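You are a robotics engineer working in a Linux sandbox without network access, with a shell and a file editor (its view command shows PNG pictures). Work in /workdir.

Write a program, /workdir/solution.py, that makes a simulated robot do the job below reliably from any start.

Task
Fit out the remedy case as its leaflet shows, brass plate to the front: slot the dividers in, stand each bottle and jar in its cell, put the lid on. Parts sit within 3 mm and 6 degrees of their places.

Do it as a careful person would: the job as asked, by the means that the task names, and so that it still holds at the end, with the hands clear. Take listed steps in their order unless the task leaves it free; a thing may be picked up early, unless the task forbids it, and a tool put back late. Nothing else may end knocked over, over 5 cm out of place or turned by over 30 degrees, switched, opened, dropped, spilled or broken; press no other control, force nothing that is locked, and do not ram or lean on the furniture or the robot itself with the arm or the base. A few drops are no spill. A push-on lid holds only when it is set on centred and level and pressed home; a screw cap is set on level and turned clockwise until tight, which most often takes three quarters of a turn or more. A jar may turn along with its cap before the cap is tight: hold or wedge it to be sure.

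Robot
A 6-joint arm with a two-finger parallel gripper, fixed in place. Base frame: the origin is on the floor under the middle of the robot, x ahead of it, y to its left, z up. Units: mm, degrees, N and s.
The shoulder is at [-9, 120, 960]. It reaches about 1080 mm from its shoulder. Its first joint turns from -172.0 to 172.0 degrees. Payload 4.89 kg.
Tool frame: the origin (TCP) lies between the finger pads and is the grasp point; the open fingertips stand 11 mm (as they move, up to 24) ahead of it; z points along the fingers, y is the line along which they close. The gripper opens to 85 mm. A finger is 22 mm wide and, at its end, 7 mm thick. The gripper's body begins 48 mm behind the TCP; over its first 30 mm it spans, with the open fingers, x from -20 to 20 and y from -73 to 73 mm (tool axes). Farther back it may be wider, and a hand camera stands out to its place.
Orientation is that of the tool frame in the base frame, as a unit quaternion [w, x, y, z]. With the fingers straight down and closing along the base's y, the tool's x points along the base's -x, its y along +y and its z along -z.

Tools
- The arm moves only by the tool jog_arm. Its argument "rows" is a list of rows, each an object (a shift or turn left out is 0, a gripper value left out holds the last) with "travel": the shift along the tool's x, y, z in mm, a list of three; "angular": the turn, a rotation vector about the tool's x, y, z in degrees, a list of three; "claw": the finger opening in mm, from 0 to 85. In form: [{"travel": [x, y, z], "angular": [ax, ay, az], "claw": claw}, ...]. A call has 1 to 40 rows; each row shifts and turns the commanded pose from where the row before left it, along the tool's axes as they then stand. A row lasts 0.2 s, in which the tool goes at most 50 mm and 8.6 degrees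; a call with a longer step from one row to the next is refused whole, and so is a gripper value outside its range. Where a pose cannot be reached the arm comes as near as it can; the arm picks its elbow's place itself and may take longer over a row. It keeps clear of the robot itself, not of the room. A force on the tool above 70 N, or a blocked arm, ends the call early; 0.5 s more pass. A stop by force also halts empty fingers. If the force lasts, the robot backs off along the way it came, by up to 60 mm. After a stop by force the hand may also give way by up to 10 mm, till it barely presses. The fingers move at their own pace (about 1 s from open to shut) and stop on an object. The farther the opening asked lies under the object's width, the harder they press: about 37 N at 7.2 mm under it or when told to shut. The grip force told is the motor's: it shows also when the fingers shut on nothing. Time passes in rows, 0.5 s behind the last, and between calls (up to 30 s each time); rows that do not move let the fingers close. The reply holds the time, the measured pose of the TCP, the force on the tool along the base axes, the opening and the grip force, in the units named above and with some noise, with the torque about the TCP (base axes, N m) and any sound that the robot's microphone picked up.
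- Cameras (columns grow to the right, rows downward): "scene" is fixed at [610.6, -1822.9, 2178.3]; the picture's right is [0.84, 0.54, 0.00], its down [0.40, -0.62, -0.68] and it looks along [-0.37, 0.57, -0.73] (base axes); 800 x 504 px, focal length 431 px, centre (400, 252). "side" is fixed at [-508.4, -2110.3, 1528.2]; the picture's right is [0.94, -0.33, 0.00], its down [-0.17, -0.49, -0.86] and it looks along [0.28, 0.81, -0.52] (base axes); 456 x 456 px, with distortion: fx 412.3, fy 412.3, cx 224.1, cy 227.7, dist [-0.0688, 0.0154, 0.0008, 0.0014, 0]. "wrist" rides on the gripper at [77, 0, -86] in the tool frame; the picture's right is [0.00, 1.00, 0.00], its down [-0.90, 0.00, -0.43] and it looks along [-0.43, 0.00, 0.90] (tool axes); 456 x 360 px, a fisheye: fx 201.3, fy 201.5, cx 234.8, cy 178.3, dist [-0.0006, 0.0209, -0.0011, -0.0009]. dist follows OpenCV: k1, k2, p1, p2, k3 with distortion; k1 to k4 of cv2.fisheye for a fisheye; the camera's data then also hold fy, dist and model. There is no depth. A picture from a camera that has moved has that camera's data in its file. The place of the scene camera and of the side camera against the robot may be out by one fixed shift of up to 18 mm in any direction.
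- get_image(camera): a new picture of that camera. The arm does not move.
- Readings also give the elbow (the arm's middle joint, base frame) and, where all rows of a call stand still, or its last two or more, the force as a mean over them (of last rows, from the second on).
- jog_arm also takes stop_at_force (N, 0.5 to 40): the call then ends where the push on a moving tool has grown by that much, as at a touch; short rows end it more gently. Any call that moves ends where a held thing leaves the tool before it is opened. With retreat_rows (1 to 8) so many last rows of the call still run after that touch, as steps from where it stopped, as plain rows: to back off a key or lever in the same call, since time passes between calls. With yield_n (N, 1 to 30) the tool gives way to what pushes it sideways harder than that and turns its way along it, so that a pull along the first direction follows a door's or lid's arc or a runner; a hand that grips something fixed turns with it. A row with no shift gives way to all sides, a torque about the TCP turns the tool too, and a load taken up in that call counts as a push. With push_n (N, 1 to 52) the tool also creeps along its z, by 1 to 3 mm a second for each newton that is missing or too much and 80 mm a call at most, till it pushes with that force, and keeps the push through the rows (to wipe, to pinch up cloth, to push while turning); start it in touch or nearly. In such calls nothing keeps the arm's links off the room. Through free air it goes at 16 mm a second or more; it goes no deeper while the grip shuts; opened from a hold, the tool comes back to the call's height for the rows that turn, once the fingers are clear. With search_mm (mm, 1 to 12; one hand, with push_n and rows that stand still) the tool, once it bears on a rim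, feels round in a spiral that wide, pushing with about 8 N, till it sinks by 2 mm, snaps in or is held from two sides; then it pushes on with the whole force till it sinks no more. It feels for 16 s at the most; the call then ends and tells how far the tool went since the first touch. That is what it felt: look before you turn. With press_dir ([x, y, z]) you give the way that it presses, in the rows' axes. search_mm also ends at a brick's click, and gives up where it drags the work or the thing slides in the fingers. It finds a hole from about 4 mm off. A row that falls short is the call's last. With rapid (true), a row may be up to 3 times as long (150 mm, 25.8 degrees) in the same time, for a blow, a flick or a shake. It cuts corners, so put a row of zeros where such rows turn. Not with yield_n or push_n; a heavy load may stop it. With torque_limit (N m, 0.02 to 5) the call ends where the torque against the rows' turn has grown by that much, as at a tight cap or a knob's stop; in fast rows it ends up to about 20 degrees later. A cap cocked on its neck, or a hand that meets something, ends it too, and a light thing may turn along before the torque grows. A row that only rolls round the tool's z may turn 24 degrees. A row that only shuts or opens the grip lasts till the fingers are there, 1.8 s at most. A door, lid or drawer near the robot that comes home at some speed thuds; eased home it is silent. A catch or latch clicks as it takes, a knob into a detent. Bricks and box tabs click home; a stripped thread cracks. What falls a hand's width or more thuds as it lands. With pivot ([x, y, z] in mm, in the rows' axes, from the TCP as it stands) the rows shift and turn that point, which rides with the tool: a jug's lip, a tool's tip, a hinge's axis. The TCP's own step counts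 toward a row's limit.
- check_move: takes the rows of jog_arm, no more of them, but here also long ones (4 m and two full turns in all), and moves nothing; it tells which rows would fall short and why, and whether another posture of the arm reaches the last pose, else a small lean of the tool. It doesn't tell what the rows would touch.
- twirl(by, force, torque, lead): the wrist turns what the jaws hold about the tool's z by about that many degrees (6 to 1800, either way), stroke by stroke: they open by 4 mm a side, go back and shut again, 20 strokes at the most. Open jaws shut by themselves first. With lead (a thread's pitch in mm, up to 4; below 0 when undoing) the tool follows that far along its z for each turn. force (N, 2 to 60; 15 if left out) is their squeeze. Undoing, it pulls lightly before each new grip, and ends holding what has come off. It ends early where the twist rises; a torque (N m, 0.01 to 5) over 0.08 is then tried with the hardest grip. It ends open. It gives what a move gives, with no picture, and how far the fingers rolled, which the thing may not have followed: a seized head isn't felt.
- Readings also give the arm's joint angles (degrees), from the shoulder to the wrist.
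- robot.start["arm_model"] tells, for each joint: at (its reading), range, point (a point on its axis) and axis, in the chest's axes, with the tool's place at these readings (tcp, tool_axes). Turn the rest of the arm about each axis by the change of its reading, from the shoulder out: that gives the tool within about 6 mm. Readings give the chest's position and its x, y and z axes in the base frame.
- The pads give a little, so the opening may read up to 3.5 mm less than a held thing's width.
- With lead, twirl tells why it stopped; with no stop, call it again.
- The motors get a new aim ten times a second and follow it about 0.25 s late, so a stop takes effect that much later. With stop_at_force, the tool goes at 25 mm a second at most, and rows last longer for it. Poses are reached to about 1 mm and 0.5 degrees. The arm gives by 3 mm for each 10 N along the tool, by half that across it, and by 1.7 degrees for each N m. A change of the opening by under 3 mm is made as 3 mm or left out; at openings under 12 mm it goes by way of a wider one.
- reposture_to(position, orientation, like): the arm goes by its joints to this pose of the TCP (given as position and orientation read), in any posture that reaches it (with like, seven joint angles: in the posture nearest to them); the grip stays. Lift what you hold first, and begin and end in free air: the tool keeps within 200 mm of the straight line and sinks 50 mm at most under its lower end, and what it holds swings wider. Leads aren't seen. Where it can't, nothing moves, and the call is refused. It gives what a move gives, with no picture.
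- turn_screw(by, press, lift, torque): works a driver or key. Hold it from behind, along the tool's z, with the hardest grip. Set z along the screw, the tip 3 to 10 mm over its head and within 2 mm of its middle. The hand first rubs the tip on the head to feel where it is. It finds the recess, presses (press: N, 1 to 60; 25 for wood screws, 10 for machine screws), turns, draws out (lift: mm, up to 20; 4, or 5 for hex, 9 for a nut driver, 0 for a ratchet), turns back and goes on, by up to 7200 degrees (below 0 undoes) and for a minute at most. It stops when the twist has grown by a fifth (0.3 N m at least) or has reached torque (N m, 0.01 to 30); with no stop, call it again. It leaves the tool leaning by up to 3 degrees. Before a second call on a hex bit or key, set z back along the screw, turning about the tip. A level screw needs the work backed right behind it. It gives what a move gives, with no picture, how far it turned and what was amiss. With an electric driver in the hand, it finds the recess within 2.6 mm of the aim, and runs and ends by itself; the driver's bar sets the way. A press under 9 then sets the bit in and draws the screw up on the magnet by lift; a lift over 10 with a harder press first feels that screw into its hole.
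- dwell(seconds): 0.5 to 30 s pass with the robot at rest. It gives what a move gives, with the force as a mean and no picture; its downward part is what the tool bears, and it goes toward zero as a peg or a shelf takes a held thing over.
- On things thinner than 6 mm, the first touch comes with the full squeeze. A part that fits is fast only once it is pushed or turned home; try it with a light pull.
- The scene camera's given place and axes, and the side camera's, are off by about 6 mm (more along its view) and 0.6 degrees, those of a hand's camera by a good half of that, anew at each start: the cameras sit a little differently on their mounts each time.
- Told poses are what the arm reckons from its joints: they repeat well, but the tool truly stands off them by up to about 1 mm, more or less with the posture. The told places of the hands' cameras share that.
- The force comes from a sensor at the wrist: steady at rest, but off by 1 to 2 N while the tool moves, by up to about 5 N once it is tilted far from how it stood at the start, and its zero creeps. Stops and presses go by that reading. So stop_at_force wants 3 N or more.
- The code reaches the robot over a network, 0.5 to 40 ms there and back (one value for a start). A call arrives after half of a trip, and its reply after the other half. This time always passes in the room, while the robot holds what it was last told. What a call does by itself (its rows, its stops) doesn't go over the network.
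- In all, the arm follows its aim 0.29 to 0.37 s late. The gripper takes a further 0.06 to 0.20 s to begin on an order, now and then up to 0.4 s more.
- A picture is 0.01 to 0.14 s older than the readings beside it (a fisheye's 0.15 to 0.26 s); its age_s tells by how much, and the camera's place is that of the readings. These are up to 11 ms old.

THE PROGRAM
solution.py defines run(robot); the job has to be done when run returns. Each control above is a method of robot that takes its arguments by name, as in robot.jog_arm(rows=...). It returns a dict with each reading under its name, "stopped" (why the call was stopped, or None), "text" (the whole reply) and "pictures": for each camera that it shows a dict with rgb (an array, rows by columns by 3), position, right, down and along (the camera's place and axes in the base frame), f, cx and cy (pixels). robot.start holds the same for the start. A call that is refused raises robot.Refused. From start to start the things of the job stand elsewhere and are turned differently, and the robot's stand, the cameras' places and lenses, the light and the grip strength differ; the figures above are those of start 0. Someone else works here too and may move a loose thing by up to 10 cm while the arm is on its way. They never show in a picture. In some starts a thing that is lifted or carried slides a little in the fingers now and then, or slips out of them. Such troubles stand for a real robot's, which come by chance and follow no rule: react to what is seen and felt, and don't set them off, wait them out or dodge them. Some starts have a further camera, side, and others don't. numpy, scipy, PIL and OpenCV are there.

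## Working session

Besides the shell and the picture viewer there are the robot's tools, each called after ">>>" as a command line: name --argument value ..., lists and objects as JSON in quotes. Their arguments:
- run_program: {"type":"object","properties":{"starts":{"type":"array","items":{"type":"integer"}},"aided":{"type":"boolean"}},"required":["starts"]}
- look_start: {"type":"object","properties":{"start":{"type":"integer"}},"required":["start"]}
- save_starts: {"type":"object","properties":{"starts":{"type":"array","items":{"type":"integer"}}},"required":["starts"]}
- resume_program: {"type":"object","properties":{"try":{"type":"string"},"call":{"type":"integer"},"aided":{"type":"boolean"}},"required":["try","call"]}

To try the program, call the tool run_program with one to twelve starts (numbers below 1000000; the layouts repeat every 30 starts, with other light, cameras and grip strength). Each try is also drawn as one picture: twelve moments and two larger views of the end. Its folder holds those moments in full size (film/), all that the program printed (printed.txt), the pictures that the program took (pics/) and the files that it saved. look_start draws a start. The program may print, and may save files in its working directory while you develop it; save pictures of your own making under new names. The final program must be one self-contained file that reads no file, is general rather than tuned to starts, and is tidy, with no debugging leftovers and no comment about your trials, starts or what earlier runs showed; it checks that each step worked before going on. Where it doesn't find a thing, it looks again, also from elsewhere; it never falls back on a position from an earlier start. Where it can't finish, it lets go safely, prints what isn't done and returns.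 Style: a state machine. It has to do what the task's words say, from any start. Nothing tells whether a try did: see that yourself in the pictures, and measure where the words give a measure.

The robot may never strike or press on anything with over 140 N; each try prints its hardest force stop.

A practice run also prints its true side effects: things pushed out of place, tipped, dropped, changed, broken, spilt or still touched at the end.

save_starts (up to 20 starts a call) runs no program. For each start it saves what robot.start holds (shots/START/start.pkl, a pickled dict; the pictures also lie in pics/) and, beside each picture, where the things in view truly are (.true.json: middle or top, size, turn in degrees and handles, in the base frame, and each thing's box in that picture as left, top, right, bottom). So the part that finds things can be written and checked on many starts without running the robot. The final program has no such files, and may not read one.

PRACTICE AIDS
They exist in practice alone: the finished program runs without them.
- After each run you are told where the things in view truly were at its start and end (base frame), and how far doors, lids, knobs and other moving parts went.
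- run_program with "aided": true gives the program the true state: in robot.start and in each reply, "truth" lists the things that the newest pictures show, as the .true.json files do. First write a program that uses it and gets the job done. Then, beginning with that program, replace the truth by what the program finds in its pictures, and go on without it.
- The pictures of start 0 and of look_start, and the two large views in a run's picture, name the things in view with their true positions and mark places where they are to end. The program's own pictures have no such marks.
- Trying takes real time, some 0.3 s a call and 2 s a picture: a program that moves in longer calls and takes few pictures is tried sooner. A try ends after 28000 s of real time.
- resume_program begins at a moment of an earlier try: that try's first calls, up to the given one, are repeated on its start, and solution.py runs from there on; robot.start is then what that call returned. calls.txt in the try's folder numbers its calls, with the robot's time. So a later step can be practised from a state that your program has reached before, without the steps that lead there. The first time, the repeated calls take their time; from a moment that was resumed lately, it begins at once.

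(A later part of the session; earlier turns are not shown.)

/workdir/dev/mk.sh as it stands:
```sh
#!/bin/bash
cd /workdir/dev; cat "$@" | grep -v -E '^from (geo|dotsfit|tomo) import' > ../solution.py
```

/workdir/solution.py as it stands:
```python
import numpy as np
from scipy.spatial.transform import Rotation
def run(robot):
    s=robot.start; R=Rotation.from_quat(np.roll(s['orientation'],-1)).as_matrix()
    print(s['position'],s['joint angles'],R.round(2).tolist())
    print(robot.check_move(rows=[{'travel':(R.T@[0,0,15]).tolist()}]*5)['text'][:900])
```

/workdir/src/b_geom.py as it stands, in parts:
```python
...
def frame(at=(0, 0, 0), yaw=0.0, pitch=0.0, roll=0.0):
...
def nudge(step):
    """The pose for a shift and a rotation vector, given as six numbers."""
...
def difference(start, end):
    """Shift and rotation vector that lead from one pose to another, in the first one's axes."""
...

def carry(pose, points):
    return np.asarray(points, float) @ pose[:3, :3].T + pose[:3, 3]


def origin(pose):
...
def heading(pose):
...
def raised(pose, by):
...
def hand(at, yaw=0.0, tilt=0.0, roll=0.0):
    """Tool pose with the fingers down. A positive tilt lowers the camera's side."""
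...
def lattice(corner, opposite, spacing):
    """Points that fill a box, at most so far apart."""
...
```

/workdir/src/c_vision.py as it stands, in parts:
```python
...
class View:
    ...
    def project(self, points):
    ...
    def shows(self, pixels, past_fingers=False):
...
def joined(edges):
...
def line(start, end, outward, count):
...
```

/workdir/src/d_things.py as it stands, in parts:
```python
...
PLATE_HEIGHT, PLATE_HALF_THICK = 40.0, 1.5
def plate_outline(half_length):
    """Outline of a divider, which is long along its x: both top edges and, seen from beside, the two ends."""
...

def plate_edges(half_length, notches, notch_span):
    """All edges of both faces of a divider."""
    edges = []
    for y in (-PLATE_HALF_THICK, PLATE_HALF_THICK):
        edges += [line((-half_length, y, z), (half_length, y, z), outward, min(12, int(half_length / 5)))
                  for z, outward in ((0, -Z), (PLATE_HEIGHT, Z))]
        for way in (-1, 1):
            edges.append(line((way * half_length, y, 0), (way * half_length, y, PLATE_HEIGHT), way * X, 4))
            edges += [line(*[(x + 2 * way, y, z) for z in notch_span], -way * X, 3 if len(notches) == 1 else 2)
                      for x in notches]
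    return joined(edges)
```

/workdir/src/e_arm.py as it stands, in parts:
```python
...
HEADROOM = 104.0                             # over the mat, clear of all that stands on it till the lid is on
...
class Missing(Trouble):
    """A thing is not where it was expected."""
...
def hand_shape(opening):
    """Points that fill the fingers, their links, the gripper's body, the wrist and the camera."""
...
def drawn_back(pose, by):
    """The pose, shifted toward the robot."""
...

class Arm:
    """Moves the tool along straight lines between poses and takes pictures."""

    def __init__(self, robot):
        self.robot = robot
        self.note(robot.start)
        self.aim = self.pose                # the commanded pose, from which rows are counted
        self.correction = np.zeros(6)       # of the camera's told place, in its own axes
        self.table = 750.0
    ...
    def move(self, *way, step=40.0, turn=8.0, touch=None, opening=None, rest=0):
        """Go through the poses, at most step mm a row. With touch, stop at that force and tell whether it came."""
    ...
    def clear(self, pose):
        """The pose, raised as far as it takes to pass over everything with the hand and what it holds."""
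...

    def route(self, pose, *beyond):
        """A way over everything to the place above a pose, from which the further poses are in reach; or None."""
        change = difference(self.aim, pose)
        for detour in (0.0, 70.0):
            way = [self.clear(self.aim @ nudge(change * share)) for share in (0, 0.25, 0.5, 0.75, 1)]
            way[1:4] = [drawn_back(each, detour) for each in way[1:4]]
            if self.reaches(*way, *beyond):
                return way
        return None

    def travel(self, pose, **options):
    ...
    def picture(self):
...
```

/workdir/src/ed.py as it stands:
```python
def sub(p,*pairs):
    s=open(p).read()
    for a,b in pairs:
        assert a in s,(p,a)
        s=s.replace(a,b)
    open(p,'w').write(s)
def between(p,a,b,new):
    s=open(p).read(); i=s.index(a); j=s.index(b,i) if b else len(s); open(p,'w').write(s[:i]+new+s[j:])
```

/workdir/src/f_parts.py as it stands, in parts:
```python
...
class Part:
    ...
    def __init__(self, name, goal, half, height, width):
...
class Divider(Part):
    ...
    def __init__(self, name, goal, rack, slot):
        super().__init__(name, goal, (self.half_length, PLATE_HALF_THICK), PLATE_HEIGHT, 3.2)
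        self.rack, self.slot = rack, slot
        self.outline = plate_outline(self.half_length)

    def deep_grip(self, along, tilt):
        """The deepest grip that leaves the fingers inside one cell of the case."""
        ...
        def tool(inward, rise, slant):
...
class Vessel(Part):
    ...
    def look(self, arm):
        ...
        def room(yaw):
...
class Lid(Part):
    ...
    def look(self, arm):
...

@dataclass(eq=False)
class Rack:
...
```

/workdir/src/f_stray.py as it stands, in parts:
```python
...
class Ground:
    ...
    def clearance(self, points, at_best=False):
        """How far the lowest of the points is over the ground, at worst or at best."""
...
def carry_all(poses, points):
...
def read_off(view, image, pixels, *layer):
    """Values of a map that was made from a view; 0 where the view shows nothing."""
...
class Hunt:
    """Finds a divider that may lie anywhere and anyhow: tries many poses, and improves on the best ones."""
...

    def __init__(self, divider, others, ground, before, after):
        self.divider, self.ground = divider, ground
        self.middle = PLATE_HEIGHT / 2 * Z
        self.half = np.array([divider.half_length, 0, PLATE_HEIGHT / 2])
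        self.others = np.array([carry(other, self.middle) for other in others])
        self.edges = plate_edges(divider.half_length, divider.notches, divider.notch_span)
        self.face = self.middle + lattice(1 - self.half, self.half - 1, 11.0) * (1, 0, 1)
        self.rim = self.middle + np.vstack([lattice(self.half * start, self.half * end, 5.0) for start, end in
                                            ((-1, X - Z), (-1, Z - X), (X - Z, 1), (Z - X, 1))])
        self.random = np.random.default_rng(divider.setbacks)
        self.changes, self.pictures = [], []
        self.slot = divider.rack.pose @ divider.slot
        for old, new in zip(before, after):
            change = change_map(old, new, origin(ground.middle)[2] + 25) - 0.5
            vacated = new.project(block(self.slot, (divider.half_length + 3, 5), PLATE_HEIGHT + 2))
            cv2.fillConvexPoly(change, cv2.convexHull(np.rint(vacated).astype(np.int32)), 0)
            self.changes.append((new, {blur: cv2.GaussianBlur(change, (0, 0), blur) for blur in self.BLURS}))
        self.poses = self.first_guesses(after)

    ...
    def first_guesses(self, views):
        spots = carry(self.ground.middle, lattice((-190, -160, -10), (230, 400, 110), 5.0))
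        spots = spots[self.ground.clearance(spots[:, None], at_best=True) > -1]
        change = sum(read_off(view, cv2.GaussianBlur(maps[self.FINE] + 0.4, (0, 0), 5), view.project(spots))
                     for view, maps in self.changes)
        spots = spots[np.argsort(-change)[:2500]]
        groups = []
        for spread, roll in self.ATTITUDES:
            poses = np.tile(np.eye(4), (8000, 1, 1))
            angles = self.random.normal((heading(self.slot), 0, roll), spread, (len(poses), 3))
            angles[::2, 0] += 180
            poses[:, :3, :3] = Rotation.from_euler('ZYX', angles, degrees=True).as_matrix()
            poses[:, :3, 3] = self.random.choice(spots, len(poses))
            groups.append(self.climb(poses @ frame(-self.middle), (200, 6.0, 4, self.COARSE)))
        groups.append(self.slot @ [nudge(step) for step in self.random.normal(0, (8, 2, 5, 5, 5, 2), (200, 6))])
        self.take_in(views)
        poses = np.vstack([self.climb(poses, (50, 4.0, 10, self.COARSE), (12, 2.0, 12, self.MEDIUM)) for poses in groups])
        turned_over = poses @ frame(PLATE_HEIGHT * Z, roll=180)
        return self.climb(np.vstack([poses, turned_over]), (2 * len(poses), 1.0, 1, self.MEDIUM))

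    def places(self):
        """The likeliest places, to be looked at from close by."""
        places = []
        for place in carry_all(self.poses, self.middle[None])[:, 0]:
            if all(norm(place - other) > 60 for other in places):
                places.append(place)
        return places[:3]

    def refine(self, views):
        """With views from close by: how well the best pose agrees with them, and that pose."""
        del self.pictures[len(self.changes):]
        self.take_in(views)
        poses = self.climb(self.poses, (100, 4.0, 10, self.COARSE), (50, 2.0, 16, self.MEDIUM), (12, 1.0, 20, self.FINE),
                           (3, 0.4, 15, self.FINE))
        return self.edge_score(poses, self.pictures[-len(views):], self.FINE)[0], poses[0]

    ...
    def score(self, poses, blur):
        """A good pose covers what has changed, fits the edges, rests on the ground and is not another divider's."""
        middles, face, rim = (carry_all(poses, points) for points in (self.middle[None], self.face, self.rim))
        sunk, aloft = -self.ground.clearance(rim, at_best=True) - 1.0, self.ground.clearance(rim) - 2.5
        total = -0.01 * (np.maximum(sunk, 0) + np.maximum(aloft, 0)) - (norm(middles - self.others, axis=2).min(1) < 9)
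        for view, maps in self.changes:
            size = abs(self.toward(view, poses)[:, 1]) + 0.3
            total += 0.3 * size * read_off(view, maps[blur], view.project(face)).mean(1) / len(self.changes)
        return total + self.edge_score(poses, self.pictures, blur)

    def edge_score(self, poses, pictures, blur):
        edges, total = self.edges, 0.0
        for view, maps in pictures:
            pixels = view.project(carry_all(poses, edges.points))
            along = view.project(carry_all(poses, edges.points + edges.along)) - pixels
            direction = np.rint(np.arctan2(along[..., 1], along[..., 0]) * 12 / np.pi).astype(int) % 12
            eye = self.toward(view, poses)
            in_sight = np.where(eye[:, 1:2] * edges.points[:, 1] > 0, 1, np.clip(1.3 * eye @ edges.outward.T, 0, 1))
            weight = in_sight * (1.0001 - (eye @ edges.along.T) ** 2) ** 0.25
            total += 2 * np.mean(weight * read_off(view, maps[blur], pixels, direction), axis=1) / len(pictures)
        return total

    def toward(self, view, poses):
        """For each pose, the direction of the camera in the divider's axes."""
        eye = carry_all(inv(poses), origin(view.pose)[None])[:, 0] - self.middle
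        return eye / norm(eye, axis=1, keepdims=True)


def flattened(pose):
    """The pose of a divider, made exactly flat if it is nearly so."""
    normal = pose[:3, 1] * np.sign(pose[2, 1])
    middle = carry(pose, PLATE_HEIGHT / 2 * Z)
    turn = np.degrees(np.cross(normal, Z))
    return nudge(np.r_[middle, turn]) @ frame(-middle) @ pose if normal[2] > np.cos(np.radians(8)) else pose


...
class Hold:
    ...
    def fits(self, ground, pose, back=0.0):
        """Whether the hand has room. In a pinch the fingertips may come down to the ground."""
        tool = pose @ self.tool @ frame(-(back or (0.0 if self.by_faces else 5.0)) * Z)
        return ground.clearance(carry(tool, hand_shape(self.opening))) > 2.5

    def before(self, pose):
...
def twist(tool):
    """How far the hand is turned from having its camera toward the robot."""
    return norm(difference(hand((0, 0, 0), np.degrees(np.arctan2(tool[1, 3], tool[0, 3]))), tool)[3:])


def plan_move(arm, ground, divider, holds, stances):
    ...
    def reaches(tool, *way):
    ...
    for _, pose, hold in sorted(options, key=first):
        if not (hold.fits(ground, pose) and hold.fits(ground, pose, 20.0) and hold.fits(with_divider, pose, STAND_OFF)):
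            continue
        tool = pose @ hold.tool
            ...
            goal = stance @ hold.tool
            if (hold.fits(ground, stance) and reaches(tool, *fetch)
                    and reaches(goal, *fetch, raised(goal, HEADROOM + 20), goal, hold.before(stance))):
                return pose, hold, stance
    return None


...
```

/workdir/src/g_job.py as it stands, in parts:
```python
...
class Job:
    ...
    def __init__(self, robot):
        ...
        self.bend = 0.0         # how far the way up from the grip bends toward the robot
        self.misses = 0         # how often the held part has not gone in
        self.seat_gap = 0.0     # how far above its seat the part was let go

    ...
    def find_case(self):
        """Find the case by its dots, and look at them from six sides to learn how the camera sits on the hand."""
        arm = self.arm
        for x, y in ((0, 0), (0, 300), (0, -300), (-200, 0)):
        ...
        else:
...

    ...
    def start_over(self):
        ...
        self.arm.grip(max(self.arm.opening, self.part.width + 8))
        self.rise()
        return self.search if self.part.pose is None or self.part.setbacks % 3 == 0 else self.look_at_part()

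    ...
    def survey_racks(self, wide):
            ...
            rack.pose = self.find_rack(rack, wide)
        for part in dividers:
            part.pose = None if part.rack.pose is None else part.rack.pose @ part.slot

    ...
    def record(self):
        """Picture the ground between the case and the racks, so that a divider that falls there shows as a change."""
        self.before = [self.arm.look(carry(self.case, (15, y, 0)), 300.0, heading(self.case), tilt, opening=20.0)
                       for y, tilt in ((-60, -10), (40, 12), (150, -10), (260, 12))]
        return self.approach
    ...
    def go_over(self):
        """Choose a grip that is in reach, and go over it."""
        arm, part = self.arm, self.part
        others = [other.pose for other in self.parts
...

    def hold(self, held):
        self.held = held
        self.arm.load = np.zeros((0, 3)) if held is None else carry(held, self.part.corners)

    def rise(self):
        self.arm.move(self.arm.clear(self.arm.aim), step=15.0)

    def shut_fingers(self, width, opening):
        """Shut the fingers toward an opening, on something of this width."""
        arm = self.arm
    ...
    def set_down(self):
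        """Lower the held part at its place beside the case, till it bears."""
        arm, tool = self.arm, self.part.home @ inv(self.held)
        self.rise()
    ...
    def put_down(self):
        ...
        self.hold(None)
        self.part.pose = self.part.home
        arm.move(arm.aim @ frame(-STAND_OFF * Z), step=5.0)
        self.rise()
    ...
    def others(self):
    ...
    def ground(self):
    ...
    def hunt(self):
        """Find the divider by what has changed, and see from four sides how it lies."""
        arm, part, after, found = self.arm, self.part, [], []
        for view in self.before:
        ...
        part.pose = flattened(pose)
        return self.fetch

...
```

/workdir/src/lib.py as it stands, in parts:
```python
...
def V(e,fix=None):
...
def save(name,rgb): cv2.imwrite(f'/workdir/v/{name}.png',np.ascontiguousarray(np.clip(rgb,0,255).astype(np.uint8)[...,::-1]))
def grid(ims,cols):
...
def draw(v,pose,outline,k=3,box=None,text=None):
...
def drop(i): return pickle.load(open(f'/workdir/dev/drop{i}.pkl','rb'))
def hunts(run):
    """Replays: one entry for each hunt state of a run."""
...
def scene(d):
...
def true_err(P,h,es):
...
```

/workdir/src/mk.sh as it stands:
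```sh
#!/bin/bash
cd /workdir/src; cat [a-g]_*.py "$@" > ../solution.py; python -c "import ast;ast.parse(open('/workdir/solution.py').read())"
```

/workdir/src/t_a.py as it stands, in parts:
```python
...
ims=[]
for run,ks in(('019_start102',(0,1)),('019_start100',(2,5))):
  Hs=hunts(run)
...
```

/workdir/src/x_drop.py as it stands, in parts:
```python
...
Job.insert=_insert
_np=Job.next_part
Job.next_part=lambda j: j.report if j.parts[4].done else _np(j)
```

```bash
cd /workdir/src; python - <<'EOF'
from ed import *
between('e_arm.py','        change = difference(self.aim, pose)\n        for detour','            if self.reaches(*way, *beyond)','''        middle = halfway(self.aim, pose)
        for via in (middle, drawn_back(middle, 110.0), drawn_back(at_ease(middle), 50.0)):
            way = [self.clear(each) for each in (self.aim, halfway(self.aim, via), via, halfway(via, pose), pose)]
''')
sub('e_arm.py',('''class Arm:''','''def at_ease(pose):
    """The tool pose at the same place with the fingers down and the camera toward the robot."""
    return hand(origin(pose), np.degrees(np.arctan2(pose[1, 3], pose[0, 3])))


class Arm:'''),
('''    def route(self''','''    def rise(self):
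        top = self.clear(self.aim)
        self.move(top if self.reaches(top) else self.clear(drawn_back(halfway(top, at_ease(top)), 15.0)), step=15.0)

    def route(self'''))
sub('b_geom.py',('''def carry(''','''def halfway(start, end):
    return start @ nudge(difference(start, end) / 2)


def carry('''))
between('g_job.py','    def rise(self):','    def shut_fingers','')
s=open('g_job.py').read()
out=[]
for blk in s.split('\n    def '):
    has='arm = self.arm' in blk or 'arm, part' in blk or 'arm, tool =' in blk
    out.append(blk.replace('self.rise()','arm.rise()' if has else 'self.arm.rise()'))
open('g_job.py','w').write('\n    def '.join(out))
sub('f_stray.py',('''    """How far the hand is turned from having its camera toward the robot."""
    return norm(difference(hand((0, 0, 0), np.degrees(np.arctan2(tool[1, 3], tool[0, 3]))), tool)[3:])''','''    return norm(difference(at_ease(tool), tool)[3:])'''),
("goal, hold.before(stance))):","goal, hold.before(stance),\n                                raised(hold.before(stance), HEADROOM))):"),
('''        return ground.clearance(carry(tool, hand_shape(self.opening))) > 2.5''','''        openings = (self.opening,) if back else (self.opening, self.width + 2)
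        return all(ground.clearance(carry(tool, hand_shape(opening))) > 2.5 for opening in openings)'''),
('''Whether the hand has room. In''','''Whether the hand has room, open and shut. In'''),
('''    def __init__(self, divider, others, ground, before, after):
''','''    def __init__(self, divider, others, ground, before, after):
        """It is looked for near its last known pose, till that has failed twice."""
'''),
('''        self.edges = plate_edges''','''        self.near, self.radius = carry(divider.pose, self.middle), 140.0 if len(divider.tried) < 2 else 1000.0
        self.edges = plate_edges'''),
("at_best=True) > -1]","at_best=True) > -1]\n        spots = spots[norm((spots - self.near)[:, :2], axis=1) < self.radius]"),
("            if all(norm(place - other) > 60 for other in places):","            if norm((place - self.near)[:2]) < self.radius and all(norm(place - other) > 70 for other in places):"),
("        return places[:3]","        return places[:2]"),
('''With views from close by: how well the best pose agrees with them, and that pose."""''','''With views from close by: the best score, and its pose."""'''),
("return self.edge_score(poses, self.pictures[-len(views):], self.FINE)[0], poses[0]","return self.score(poses, self.FINE)[0], poses[0]"),
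)
between('f_stray.py','        total = -0.01 * (np.max','    def edge_score','''        total = -0.01 * (np.maximum(sunk, 0) + np.maximum(aloft, 0)) - (norm(middles - self.others, axis=2).min(1) < 9)
        total -= norm((middles[:, 0] - self.near)[:, :2], axis=1) > self.radius
        for tried in self.divider.tried:
            total -= 0.03 * (norm(middles[:, 0] - carry(tried, self.middle), axis=1) < 12)
        change, seen = 0.0, 0.0
        for view, maps in self.changes:
            pixels = view.project(face)
            change += (abs(self.toward(view, poses)[:, 1]) + 0.3) * read_off(view, maps[blur], pixels).mean(1)
            seen += view.shows(pixels).mean(1)
        return total + 0.3 * change / np.maximum(seen, 2) + self.edge_score(poses, blur)

''')
sub('f_stray.py',("def edge_score(self, poses, pictures, blur):\n        edges, total = self.edges, 0.0\n        for view, maps in pictures:","def edge_score(self, poses, blur):\n        edges, total, seen = self.edges, 0.0, 0.0\n        for view, maps in self.pictures:"),
(" / len(pictures)\n        return total","\n            seen += view.shows(pixels).mean(1)\n        return total / np.maximum(seen, len(self.pictures) - 2)"))
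between('f_stray.py','def flattened(pose)','@dataclass','''def flattened(divider, pose, ground):
    """The pose of a divider, made exactly flat if it is nearly so and nothing props it up."""
    normal, middle = pose[:3, 1] * np.sign(pose[2, 1]), carry(pose, PLATE_HEIGHT / 2 * Z)
    flat = nudge(np.r_[middle, np.degrees(np.cross(normal, Z))]) @ frame(-middle) @ pose
    inside = lattice((5 - divider.half_length, 0, 5), (divider.half_length - 5, 0, PLATE_HEIGHT - 5), 5.0)
    heights = ground.clearance(carry(flat, inside)[:, None])
    if normal[2] > 0.96 and np.ptp(heights) < 1.5 or normal[2] > 0.992:
        return raised(flat, np.clip(PLATE_HALF_THICK - np.median(heights), -3, 3))
    return pose


''')
sub('f_parts.py',("        self.outline = plate_outline(self.half_length)\n","        self.outline = plate_outline(self.half_length)\n        self.tried = []          # poses at which it was reached for since it was last held\n"))
between('g_job.py','        arm, part, after, found = self.arm','        return self.fetch','''        arm, part, ground, after, found = self.arm, self.part, self.ground(), [], [(0.12, None)]
        for view in self.before:
            arm.travel(view.tool, opening=20.0, rest=1)
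            after.append(arm.picture())
        hunt = Hunt(part, [other.pose for other in self.others()], ground, self.before, after)
        yaw = heading(self.case) + (0, 0, 30, -30)[part.setbacks % 4]
        for place in hunt.places():
            if max(found, key=first)[0] < 0.45:
                found.append(hunt.refine([arm.look(place, 215.0, yaw, tilt, roll)
                                          for tilt, roll in ((24, 0), (0, 24), (-16, 0), (0, -24))]))
        pose = max(found, key=first)[1]
        part.tried.append(part.pose if pose is None else pose)
        if pose is None:
            raise Missing('it is not to be seen')
        part.pose = flattened(part, pose, ground)
''')
sub('g_job.py',('''    def hold(self, held):
        self.held = held
''','''    def hold(self, held):
        """Note how the part sits in the hand, or that it has left it."""
        if held is None and self.held is not None:
            self.part.pose = self.arm.pose @ self.held
        self.held = held
'''),("        self.part.pose = self.part.home\n",""),
("        self.misses = 0\n        arm.move(raised(arm.aim, 30","        part.tried, self.misses = [], 0\n        arm.move(raised(arm.aim, 30"),
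('''carry(self.case, (15, y, 0)), 300.0, heading(self.case), tilt, opening=20.0)
                       for y, tilt in ((-60, -10), (40, 12), (150, -10), (260, 12))]''','''carry(self.case, (x, y, 0)), 300.0, heading(self.case), tilt, opening=20.0)
                       for x, y, tilt in ((-20, -60, -10), (-30, 40, 12), (15, 150, -10), (30, 260, 12))]'''),
('''        for part in dividers:
            part.pose = None if''','''        for part in dividers:
            part.pose = None if'''))
EOF
cat > t_f2.py <<'EOF'
import sys
exec(open('lib.py').read())
def one(i):
    if isinstance(i,int):
        d=drop(i); d['closes']=[d['close']]
    else: d=hunts(i[0])[i[1]]
    t0=time.time(); part,others,G=scene(d); h=part.half_length
    if ANY: part.tried=[frame()]*2
    H=Hunt(part,others,G,[V(e) for e in d['record']],[V(e) for e in d['after']]); r=[H.refine([V(e) for e in c]) for c in d['closes']]
    k=np.argmax([q for q,_ in r]); P=flattened(part,r[k][1],G); e2=true_err(P,h,d['closes'][k])
    print(i,np.rint(e2).astype(int),np.round([q for q,_ in r],2),'BAD' if abs(e2).max()>3.5 else '','%.0fs'%(time.time()-t0),flush=True)
    return cv2.resize(draw(V(d['closes'][k][0]),P,H.edges,k=3 if h<50 else 1.5,box=(100,100) if h<50 else (220,220),text=str(i)),(190,190),interpolation=cv2.INTER_AREA),P
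ANY=True
from multiprocessing import Pool
cv2.setNumThreads(1); ids=[]
for a in sys.argv[1:]:
    if a=='all': ids+=range(37)
    elif a=='near': ANY=False
    elif ':' in a: ids.append((a.split(':')[0],int(a.split(':')[1])))
    elif '_' in a:
        for run in sorted(glob.glob(f'/workdir/runs/{a}*')): run=run.split('/')[-1]; ids+=[(run,k) for k in range(len(hunts(run)))]
    else: ids.append(int(a))
r=Pool(2).map(one,ids,1); save('a',grid([a for a,_ in r],8))
EOF
OMP_NUM_THREADS=1 python t_f2.py all 019_ | tr -d "'()" | sed 's/  */ /g;s/019_start//' | paste -sd'|' | fold -w 4000
```

```text
0 [-1 0 -1 0 0] [0.33] 7s|1 [-1 -1 0 1 1] [0.58] 7s|2 [ 0 -1 0 0 1] [0.51] 7s|3 [ 1 0 -1 -2 -1] [0.28] 10s|4 [ 1 0 2 3 -1] [0.29] 7s|5 [ 1 -24 -8 11 -26] [0.29] BAD 7s|6 [1 0 1 0 1] [0.44] 7s|7 [ 0 -1 -4 -5 -3] [0.29] BAD 7s|8 [2 0 0 1 0] [0.35] 10s|9 [1 0 1 1 2] [0.36] 10s|10 [-1 0 0 1 1] [0.61] 7s|11 [0 1 1 1 0] [0.28] 7s|13 [-1 1 -1 -1 -1] [0.24] 7s|12 [0 0 1 1 1] [0.3] 11s|14 [-1 1 -1 -2 -1] [0.6] 7s|15 [0 1 0 1 0] [0.29] 7s|17 [-2 0 7 4 9] [0.32] BAD 11s|16 [-1 -1 1 5 -4] [0.41] BAD 11s|18 [0 0 0 1 0] [0.52] 7s|19 [ 0 0 0 0 -1] [0.64] 7s|20 [0 1 1 1 1] [0.26] 7s|21 [ 0 1 1 -1 2] [0.42] 7s|22 [0 1 0 0 1] [0.35] 11s|23 [ 1 -1 -1 -1 -1] [0.29] 11s|24 [ 1 0 0 -1 0] [0.5] 7s|25 [ 0 0 0 -1 1] [0.6] 8s|27 [ 0 14 -9 10 -27] [0.26] BAD 7s|26 [ 0 0 1 6 -3] [0.33] BAD 12s|28 [-1 0 -1 -1 -2] [0.28] 7s|30 [ 0 1 0 1 -2] [0.31] 8s|29 [0 0 1 2 1] [0.44] 12s|31 [ 0 1 -1 -1 -1] [0.35] 8s|32 [-1 1 -3 -4 -2] [0.36] BAD 8s|34 [-2 0 -1 -1 -1] [0.34] 7s|33 [ 0 1 1 3 -1] [0.43] 12s|35 [-1 0 0 0 1] [0.63] 7s|100, 0 [ 0 -1 -1 0 0] [0.27] 7s|36 [ 0 -1 0 0 0] [0.41] 12s|100, 1 [ 0 -2 -1 0 0] [0.23] 7s|100, 2 [-1 -2 -1 0 0] [0.21] 8s|100, 3 [-1 -1 -1 0 0] [0.28] 7s|100, 4 [ 0 0 10 10 10] [0.22] BAD 7s|100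, 5 [-1 0 0 1 1] [0.43 0.37] 10s|101, 0 [0 0 1 1 2] [0.43] 7s|101, 1 [1 0 1 1 1] [0.36] 7s|101, 2 [0 0 1 1 1] [0.35] 7s|101, 4 [1 1 0 0 0] [0.42] 7s|101, 3 [-1 0 1 1 1] [0.42 0.31] 10s|101, 5 [ 1 -1 0 0 0] [0.3] 6s|101, 6 [0 0 0 0 1] [0.51] 6s|102, 0 [ 0 -1 -1 0 0] [0.37] 6s|101, 7 [ 0 0 2 -1 4] [0.43] BAD 10s|102, 1 [-1 0 0 1 1] [0.34 0.36] 9s|102, 2 [-1 0 0 1 1] [0.31 0.37] 9s|103, 0 [-1 0 0 -1 1] [0.37] 7s|103, 1 [-2 1 0 0 -1] [0.36] 7s|103, 2 [ 0 -1 1 1 2] [0.41] 10s/workdir/src/f_stray.py:184: RuntimeWarning: invalid value encountered in scalar divide
  return total / np.maximum(seen, len(self.pictures) - 2)
/workdir/src/f_stray.py:184: RuntimeWarning: invalid value encountered in scalar divide
  return total / np.maximum(seen, len(self.pictures) - 2)
```

```bash
cd /workdir/src; python - <<'EOF'
from ed import *
between('f_stray.py','    def edge_score','    def toward','''    def edge_score(self, poses, blur):
        """Each side and the notches count for themselves, so that other things' edges do not make up for a missing one."""
        edges, total, seen = self.edges, np.zeros(len(self.sides)), 0.0
        for view, maps in self.pictures:
            pixels = view.project(carry_all(poses, edges.points))
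            along = view.project(carry_all(poses, edges.points + edges.along)) - pixels
            direction = np.rint(np.arctan2(along[..., 1], along[..., 0]) * 12 / np.pi).astype(int) % 12
            eye = self.toward(view, poses)
            in_sight = np.where(eye[:, 1:2] * edges.points[:, 1] > 0, 1, np.clip(1.3 * eye @ edges.outward.T, 0, 1))
            total = total + in_sight * (1.0001 - (eye @ edges.along.T) ** 2) ** 0.25 * read_off(view, maps[blur], pixels, direction)
            seen += view.shows(pixels)
        sides = 2 * total / np.maximum(seen, max(len(self.pictures) - 2, 1)) @ (self.sides / self.sides.sum(0))
        return np.exp(np.log(np.maximum(sides + 0.2, 0.03)).mean(-1)) - 0.2

''')
sub('f_stray.py',("        self.edges = plate_edges(divider.half_length, divider.notches, divider.notch_span)\n","        sides = plate_sides(divider.half_length, divider.notches, divider.notch_span)\n        self.edges, self.sides = joined(sides), np.repeat(np.eye(len(sides)), [len(each.points) for each in sides], axis=0)\n"))
between('d_things.py','def plate_edges',None,'''def plate_sides(half_length, notches, notch_span):
    """The edges of both faces of a divider: at its bottom, its top, each end, and in its notches."""
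    def both(start, end, outward, count):
        return joined([line((start[0], y, start[1]), (end[0], y, end[1]), outward, count)
                       for y in (-PLATE_HALF_THICK, PLATE_HALF_THICK)])

    return ([both((-half_length, z), (half_length, z), outward, 10) for z, outward in ((0, -Z), (PLATE_HEIGHT, Z))]
            + [both((way * half_length, 0), (way * half_length, PLATE_HEIGHT), way * X, 5) for way in (-1, 1)]
            + [joined([both(*[(x + 2 * way, z) for z in notch_span], -way * X, 3) for x, way in product(notches, (-1, 1))])])
''')
EOF
cat > f2.sh <<'EOF'
OMP_NUM_THREADS=1 python t_f2.py "$@" | tr -d "'()" | sed 's/  */ /g;s/019_start//;s/ [0-9]*s$//' | paste -sd'|' | fold -w 4000
EOF
bash f2.sh all 019_
```

```text
0 [-1 0 -1 0 0] [0.32]|1 [-1 -1 0 1 1] [0.57]|2 [0 0 0 0 0] [0.49]|3 [ 0 0 -1 -1 -1] [0.25]|4 [1 0 2 3 0] [0.24]|5 [1 0 0 0 1] [0.3]|6 [1 0 1 0 1] [0.46]|7 [ 1 0 -4 -4 -3] [0.22] BAD|8 [0 0 1 1 1] [0.33]|9 [1 0 1 1 0] [0.33]|10 [-1 0 0 1 1] [0.59]|11 [-1 0 1 0 1] [0.23]|12 [0 0 4 1 6] [0.25] BAD|13 [0 1 2 0 5] [0.19] BAD|14 [-1 1 0 -1 0] [0.56]|15 [ 0 2 -1 0 0] [0.24]|16 [-1 -1 0 1 -2] [0.37]|17 [-2 0 7 5 9] [0.28] BAD|18 [0 0 0 0 0] [0.47]|19 [ 0 0 -1 0 -3] [0.62]|20 [41 84 3 4 2] [0.23] BAD|21 [ 0 2 1 -1 2] [0.39]|22 [-1 1 1 0 2] [0.31]|23 [ 0 0 -1 1 -1] [0.23]|24 [ 1 0 0 -1 0] [0.51]|25 [0 0 0 0 0] [0.58]|27 [-2 -4 8 7 9] [0.19] BAD|26 [0 1 2 5 0] [0.29] BAD|28 [-1 0 2 1 1] [0.21]|29 [0 0 2 3 0] [0.41]|30 [ 0 0 1 2 -2] [0.23]|31 [ 0 2 1 -2 6] [0.31] BAD|32 [-1 0 -1 -3 0] [0.31]|34 [-1 0 -1 -1 -1] [0.27]|33 [ 0 0 2 4 -1] [0.38] BAD|35 [-1 0 0 0 1] [0.61]|100, 0 [ 0 -2 -1 0 0] [0.26]|36 [ 0 0 0 -1 1] [0.39]|100, 1 [ 0 -2 -1 0 0] [0.22]|100, 2 [-1 -2 -1 0 0] [0.21]|100, 3 [ 0 -2 -1 0 0] [0.27]|100, 4 [ 0 0 -1 0 0] [0.2]|101, 0 [0 0 1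 1 2] [0.42]|100, 5 [-2 0 0 1 1] [0.38 0.34]|101, 1 [0 0 1 1 1] [0.33]|101, 2 [1 0 1 1 1] [0.32]|101, 4 [1 0 0 0 0] [0.36]|101, 3 [-1 1 1 1 1] [0.39 0.26]|101, 5 [ 1 -1 0 0 0] [0.27]|101, 6 [0 0 0 0 1] [0.45]|102, 0 [ 1 -1 1 1 1] [0.31]|101, 7 [ 0 -1 0 -3 1] [0.39]|102, 1 [-1 0 0 1 1] [0.31 0.32]|102, 2 [-1 0 0 1 1] [0.22 0.33]|103, 0 [-1 -1 1 0 2] [0.32]|103, 1 [-15 -4 22 4 39] [0.29] BAD|103, 2 [ 16 19 -15 19 -50] [0.41] BAD
```

```bash
cd /workdir/src; cp f_stray.py /tmp/geo.py; python - <<'EOF'
from ed import *
sub('t_f2.py',("np.round([q for q,_ in r],2)","' '.join('%.2f%s'%(q,'x'*(norm(true_err(p,h,d['after']))>25).item()) for q,p in r)"))
between('f_stray.py','    def edge_score','    def toward','''    def edge_score(self, poses, blur):
        edges, total, seen = self.edges, 0.0, 0.0
        for view, maps in self.pictures:
            pixels = view.project(carry_all(poses, edges.points))
            along = view.project(carry_all(poses, edges.points + edges.along)) - pixels
            direction = np.rint(np.arctan2(along[..., 1], along[..., 0]) * 12 / np.pi).astype(int) % 12
            eye = self.toward(view, poses)
            in_sight = np.where(eye[:, 1:2] * edges.points[:, 1] > 0, 1, np.clip(1.3 * eye @ edges.outward.T, 0, 1))
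            weight = in_sight * (1.0001 - (eye @ edges.along.T) ** 2) ** 0.25
            total += 2 * np.mean(weight * read_off(view, maps[blur], pixels, direction), axis=1)
            seen += view.shows(pixels).mean(1)
        return total / np.maximum(seen, max(len(self.pictures) - 2, 1))

''')
sub('f_stray.py',("        sides = plate_sides(divider.half_length, divider.notches, divider.notch_span)\n        self.edges, self.sides = joined(sides), np.repeat(np.eye(len(sides)), [len(each.points) for each in sides], axis=0)\n","        self.edges = plate_edges(divider.half_length, divider.notches, divider.notch_span)\n"))
between('d_things.py','def plate_sides',None,'''def plate_edges(half_length, notches, notch_span):
    """All edges of both faces of a divider."""
    edges = []
    for y, way in product((-PLATE_HALF_THICK, PLATE_HALF_THICK), (-1, 1)):
        z = PLATE_HEIGHT * (way > 0)
        edges.append(line((-half_length, y, z), (half_length, y, z), way * Z, 6 + int(half_length / 12)))
        edges.append(line((way * half_length, y, 0), (way * half_length, y, PLATE_HEIGHT), way * X, 5))
        edges += [line(*[(x + 2 * way, y, z) for z in notch_span], -way * X, 1 + 4 // len(notches)) for x in notches]
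    return joined(edges)
''')
EOF
bash f2.sh all 019_
```

```text
0 [-1 0 -1 0 0] 0.32|1 [ 0 -1 0 1 1] 0.56|2 [0 0 0 0 1] 0.49|3 [ 0 0 -1 -2 -1] 0.27|4 [2 0 1 2 0] 0.28|5 [0 0 0 0 1] 0.36|6 [ 0 -1 1 0 0] 0.45|7 [ 1 -1 -4 -5 -3] 0.26 BAD|8 [2 0 0 0 0] 0.35|9 [ 2 0 -1 0 -1] 0.37|10 [-1 0 0 1 1] 0.57|11 [1 0 3 5 0] 0.26 BAD|13 [0 0 2 1 3] 0.22|12 [0 1 1 0 2] 0.29|15 [-1 1 0 0 1] 0.28|14 [-1 1 0 -1 0] 0.58|16 [-1 -1 0 2 -2] 0.43|17 [-1 0 5 2 9] 0.32 BAD|18 [ 0 -1 0 0 0] 0.50|19 [ 0 0 0 1 -1] 0.61|20 [-1 1 1 1 2] 0.25|21 [ 0 1 0 -1 1] 0.42|23 [ 1 0 -1 1 -2] 0.30|22 [-1 0 0 -1 1] 0.36|24 [ 0 0 0 -1 -1] 0.51|25 [-1 0 -1 -1 0] 0.59|27 [-1 -4 9 9 9] 0.24 BAD|26 [ 0 0 1 5 -2] 0.33 BAD|28 [-1 0 1 0 1] 0.25|29 [ 0 0 1 3 -1] 0.46|30 [-1 0 -1 -1 -2] 0.28|31 [ 0 1 -1 -1 -1] 0.33|32 [-1 1 -3 -3 -2] 0.35|34 [-1 0 -1 -1 -1] 0.32|33 [ 0 1 1 3 -1] 0.44|35 [-1 0 0 0 1] 0.61|36 [0 0 0 0 0] 0.40|100, 0 [-1 0 -1 0 0] 0.26|100, 1 [ 0 -2 -1 0 0] 0.23|100, 2 [-1 -2 -1 0 0] 0.20|100, 3 [ 0 -3 -1 0 0] 0.27|100, 4 [ 0 0 -1 0 0] 0.21|101, 0 [0 0 1 1 2] 0.42|100, 5 [-2 -1 0 1 1] 0.42 0.36|101, 1 [1 0 1 1 1] 0.34|101, 2 [ 1 -1 1 1 1] 0.33|101, 4 [1 0 1 0 1] 0.39|101, 3 [0 0 1 1 1] 0.41 0.26|101, 5 [ 1 -2 0 0 0] 0.28|101, 6 [0 0 0 0 0] 0.48|102, 0 [ 0 -2 -1 0 0] 0.34|101, 7 [ 0 0 0 -2 1] 0.43|102, 1 [-1 -1 0 1 1] 0.32 0.35|102, 2 [-1 0 0 1 1] 0.28x 0.36|103, 0 [-1 -1 0 -1 1] 0.35|103, 1 [-2 1 0 0 -1] 0.32|103, 2 [0 0 2 1 4] 0.41 BAD
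```

```bash
cd /workdir/src; sed -i "s/^_np=Job.next_part/Job.report=lambda j: print([p.name for p in j.parts[:5] if not p.done])\n_np=Job.next_part/" x_drop.py; ./mk.sh x_dev.py x_drop.py
```

```text
(no output)
```

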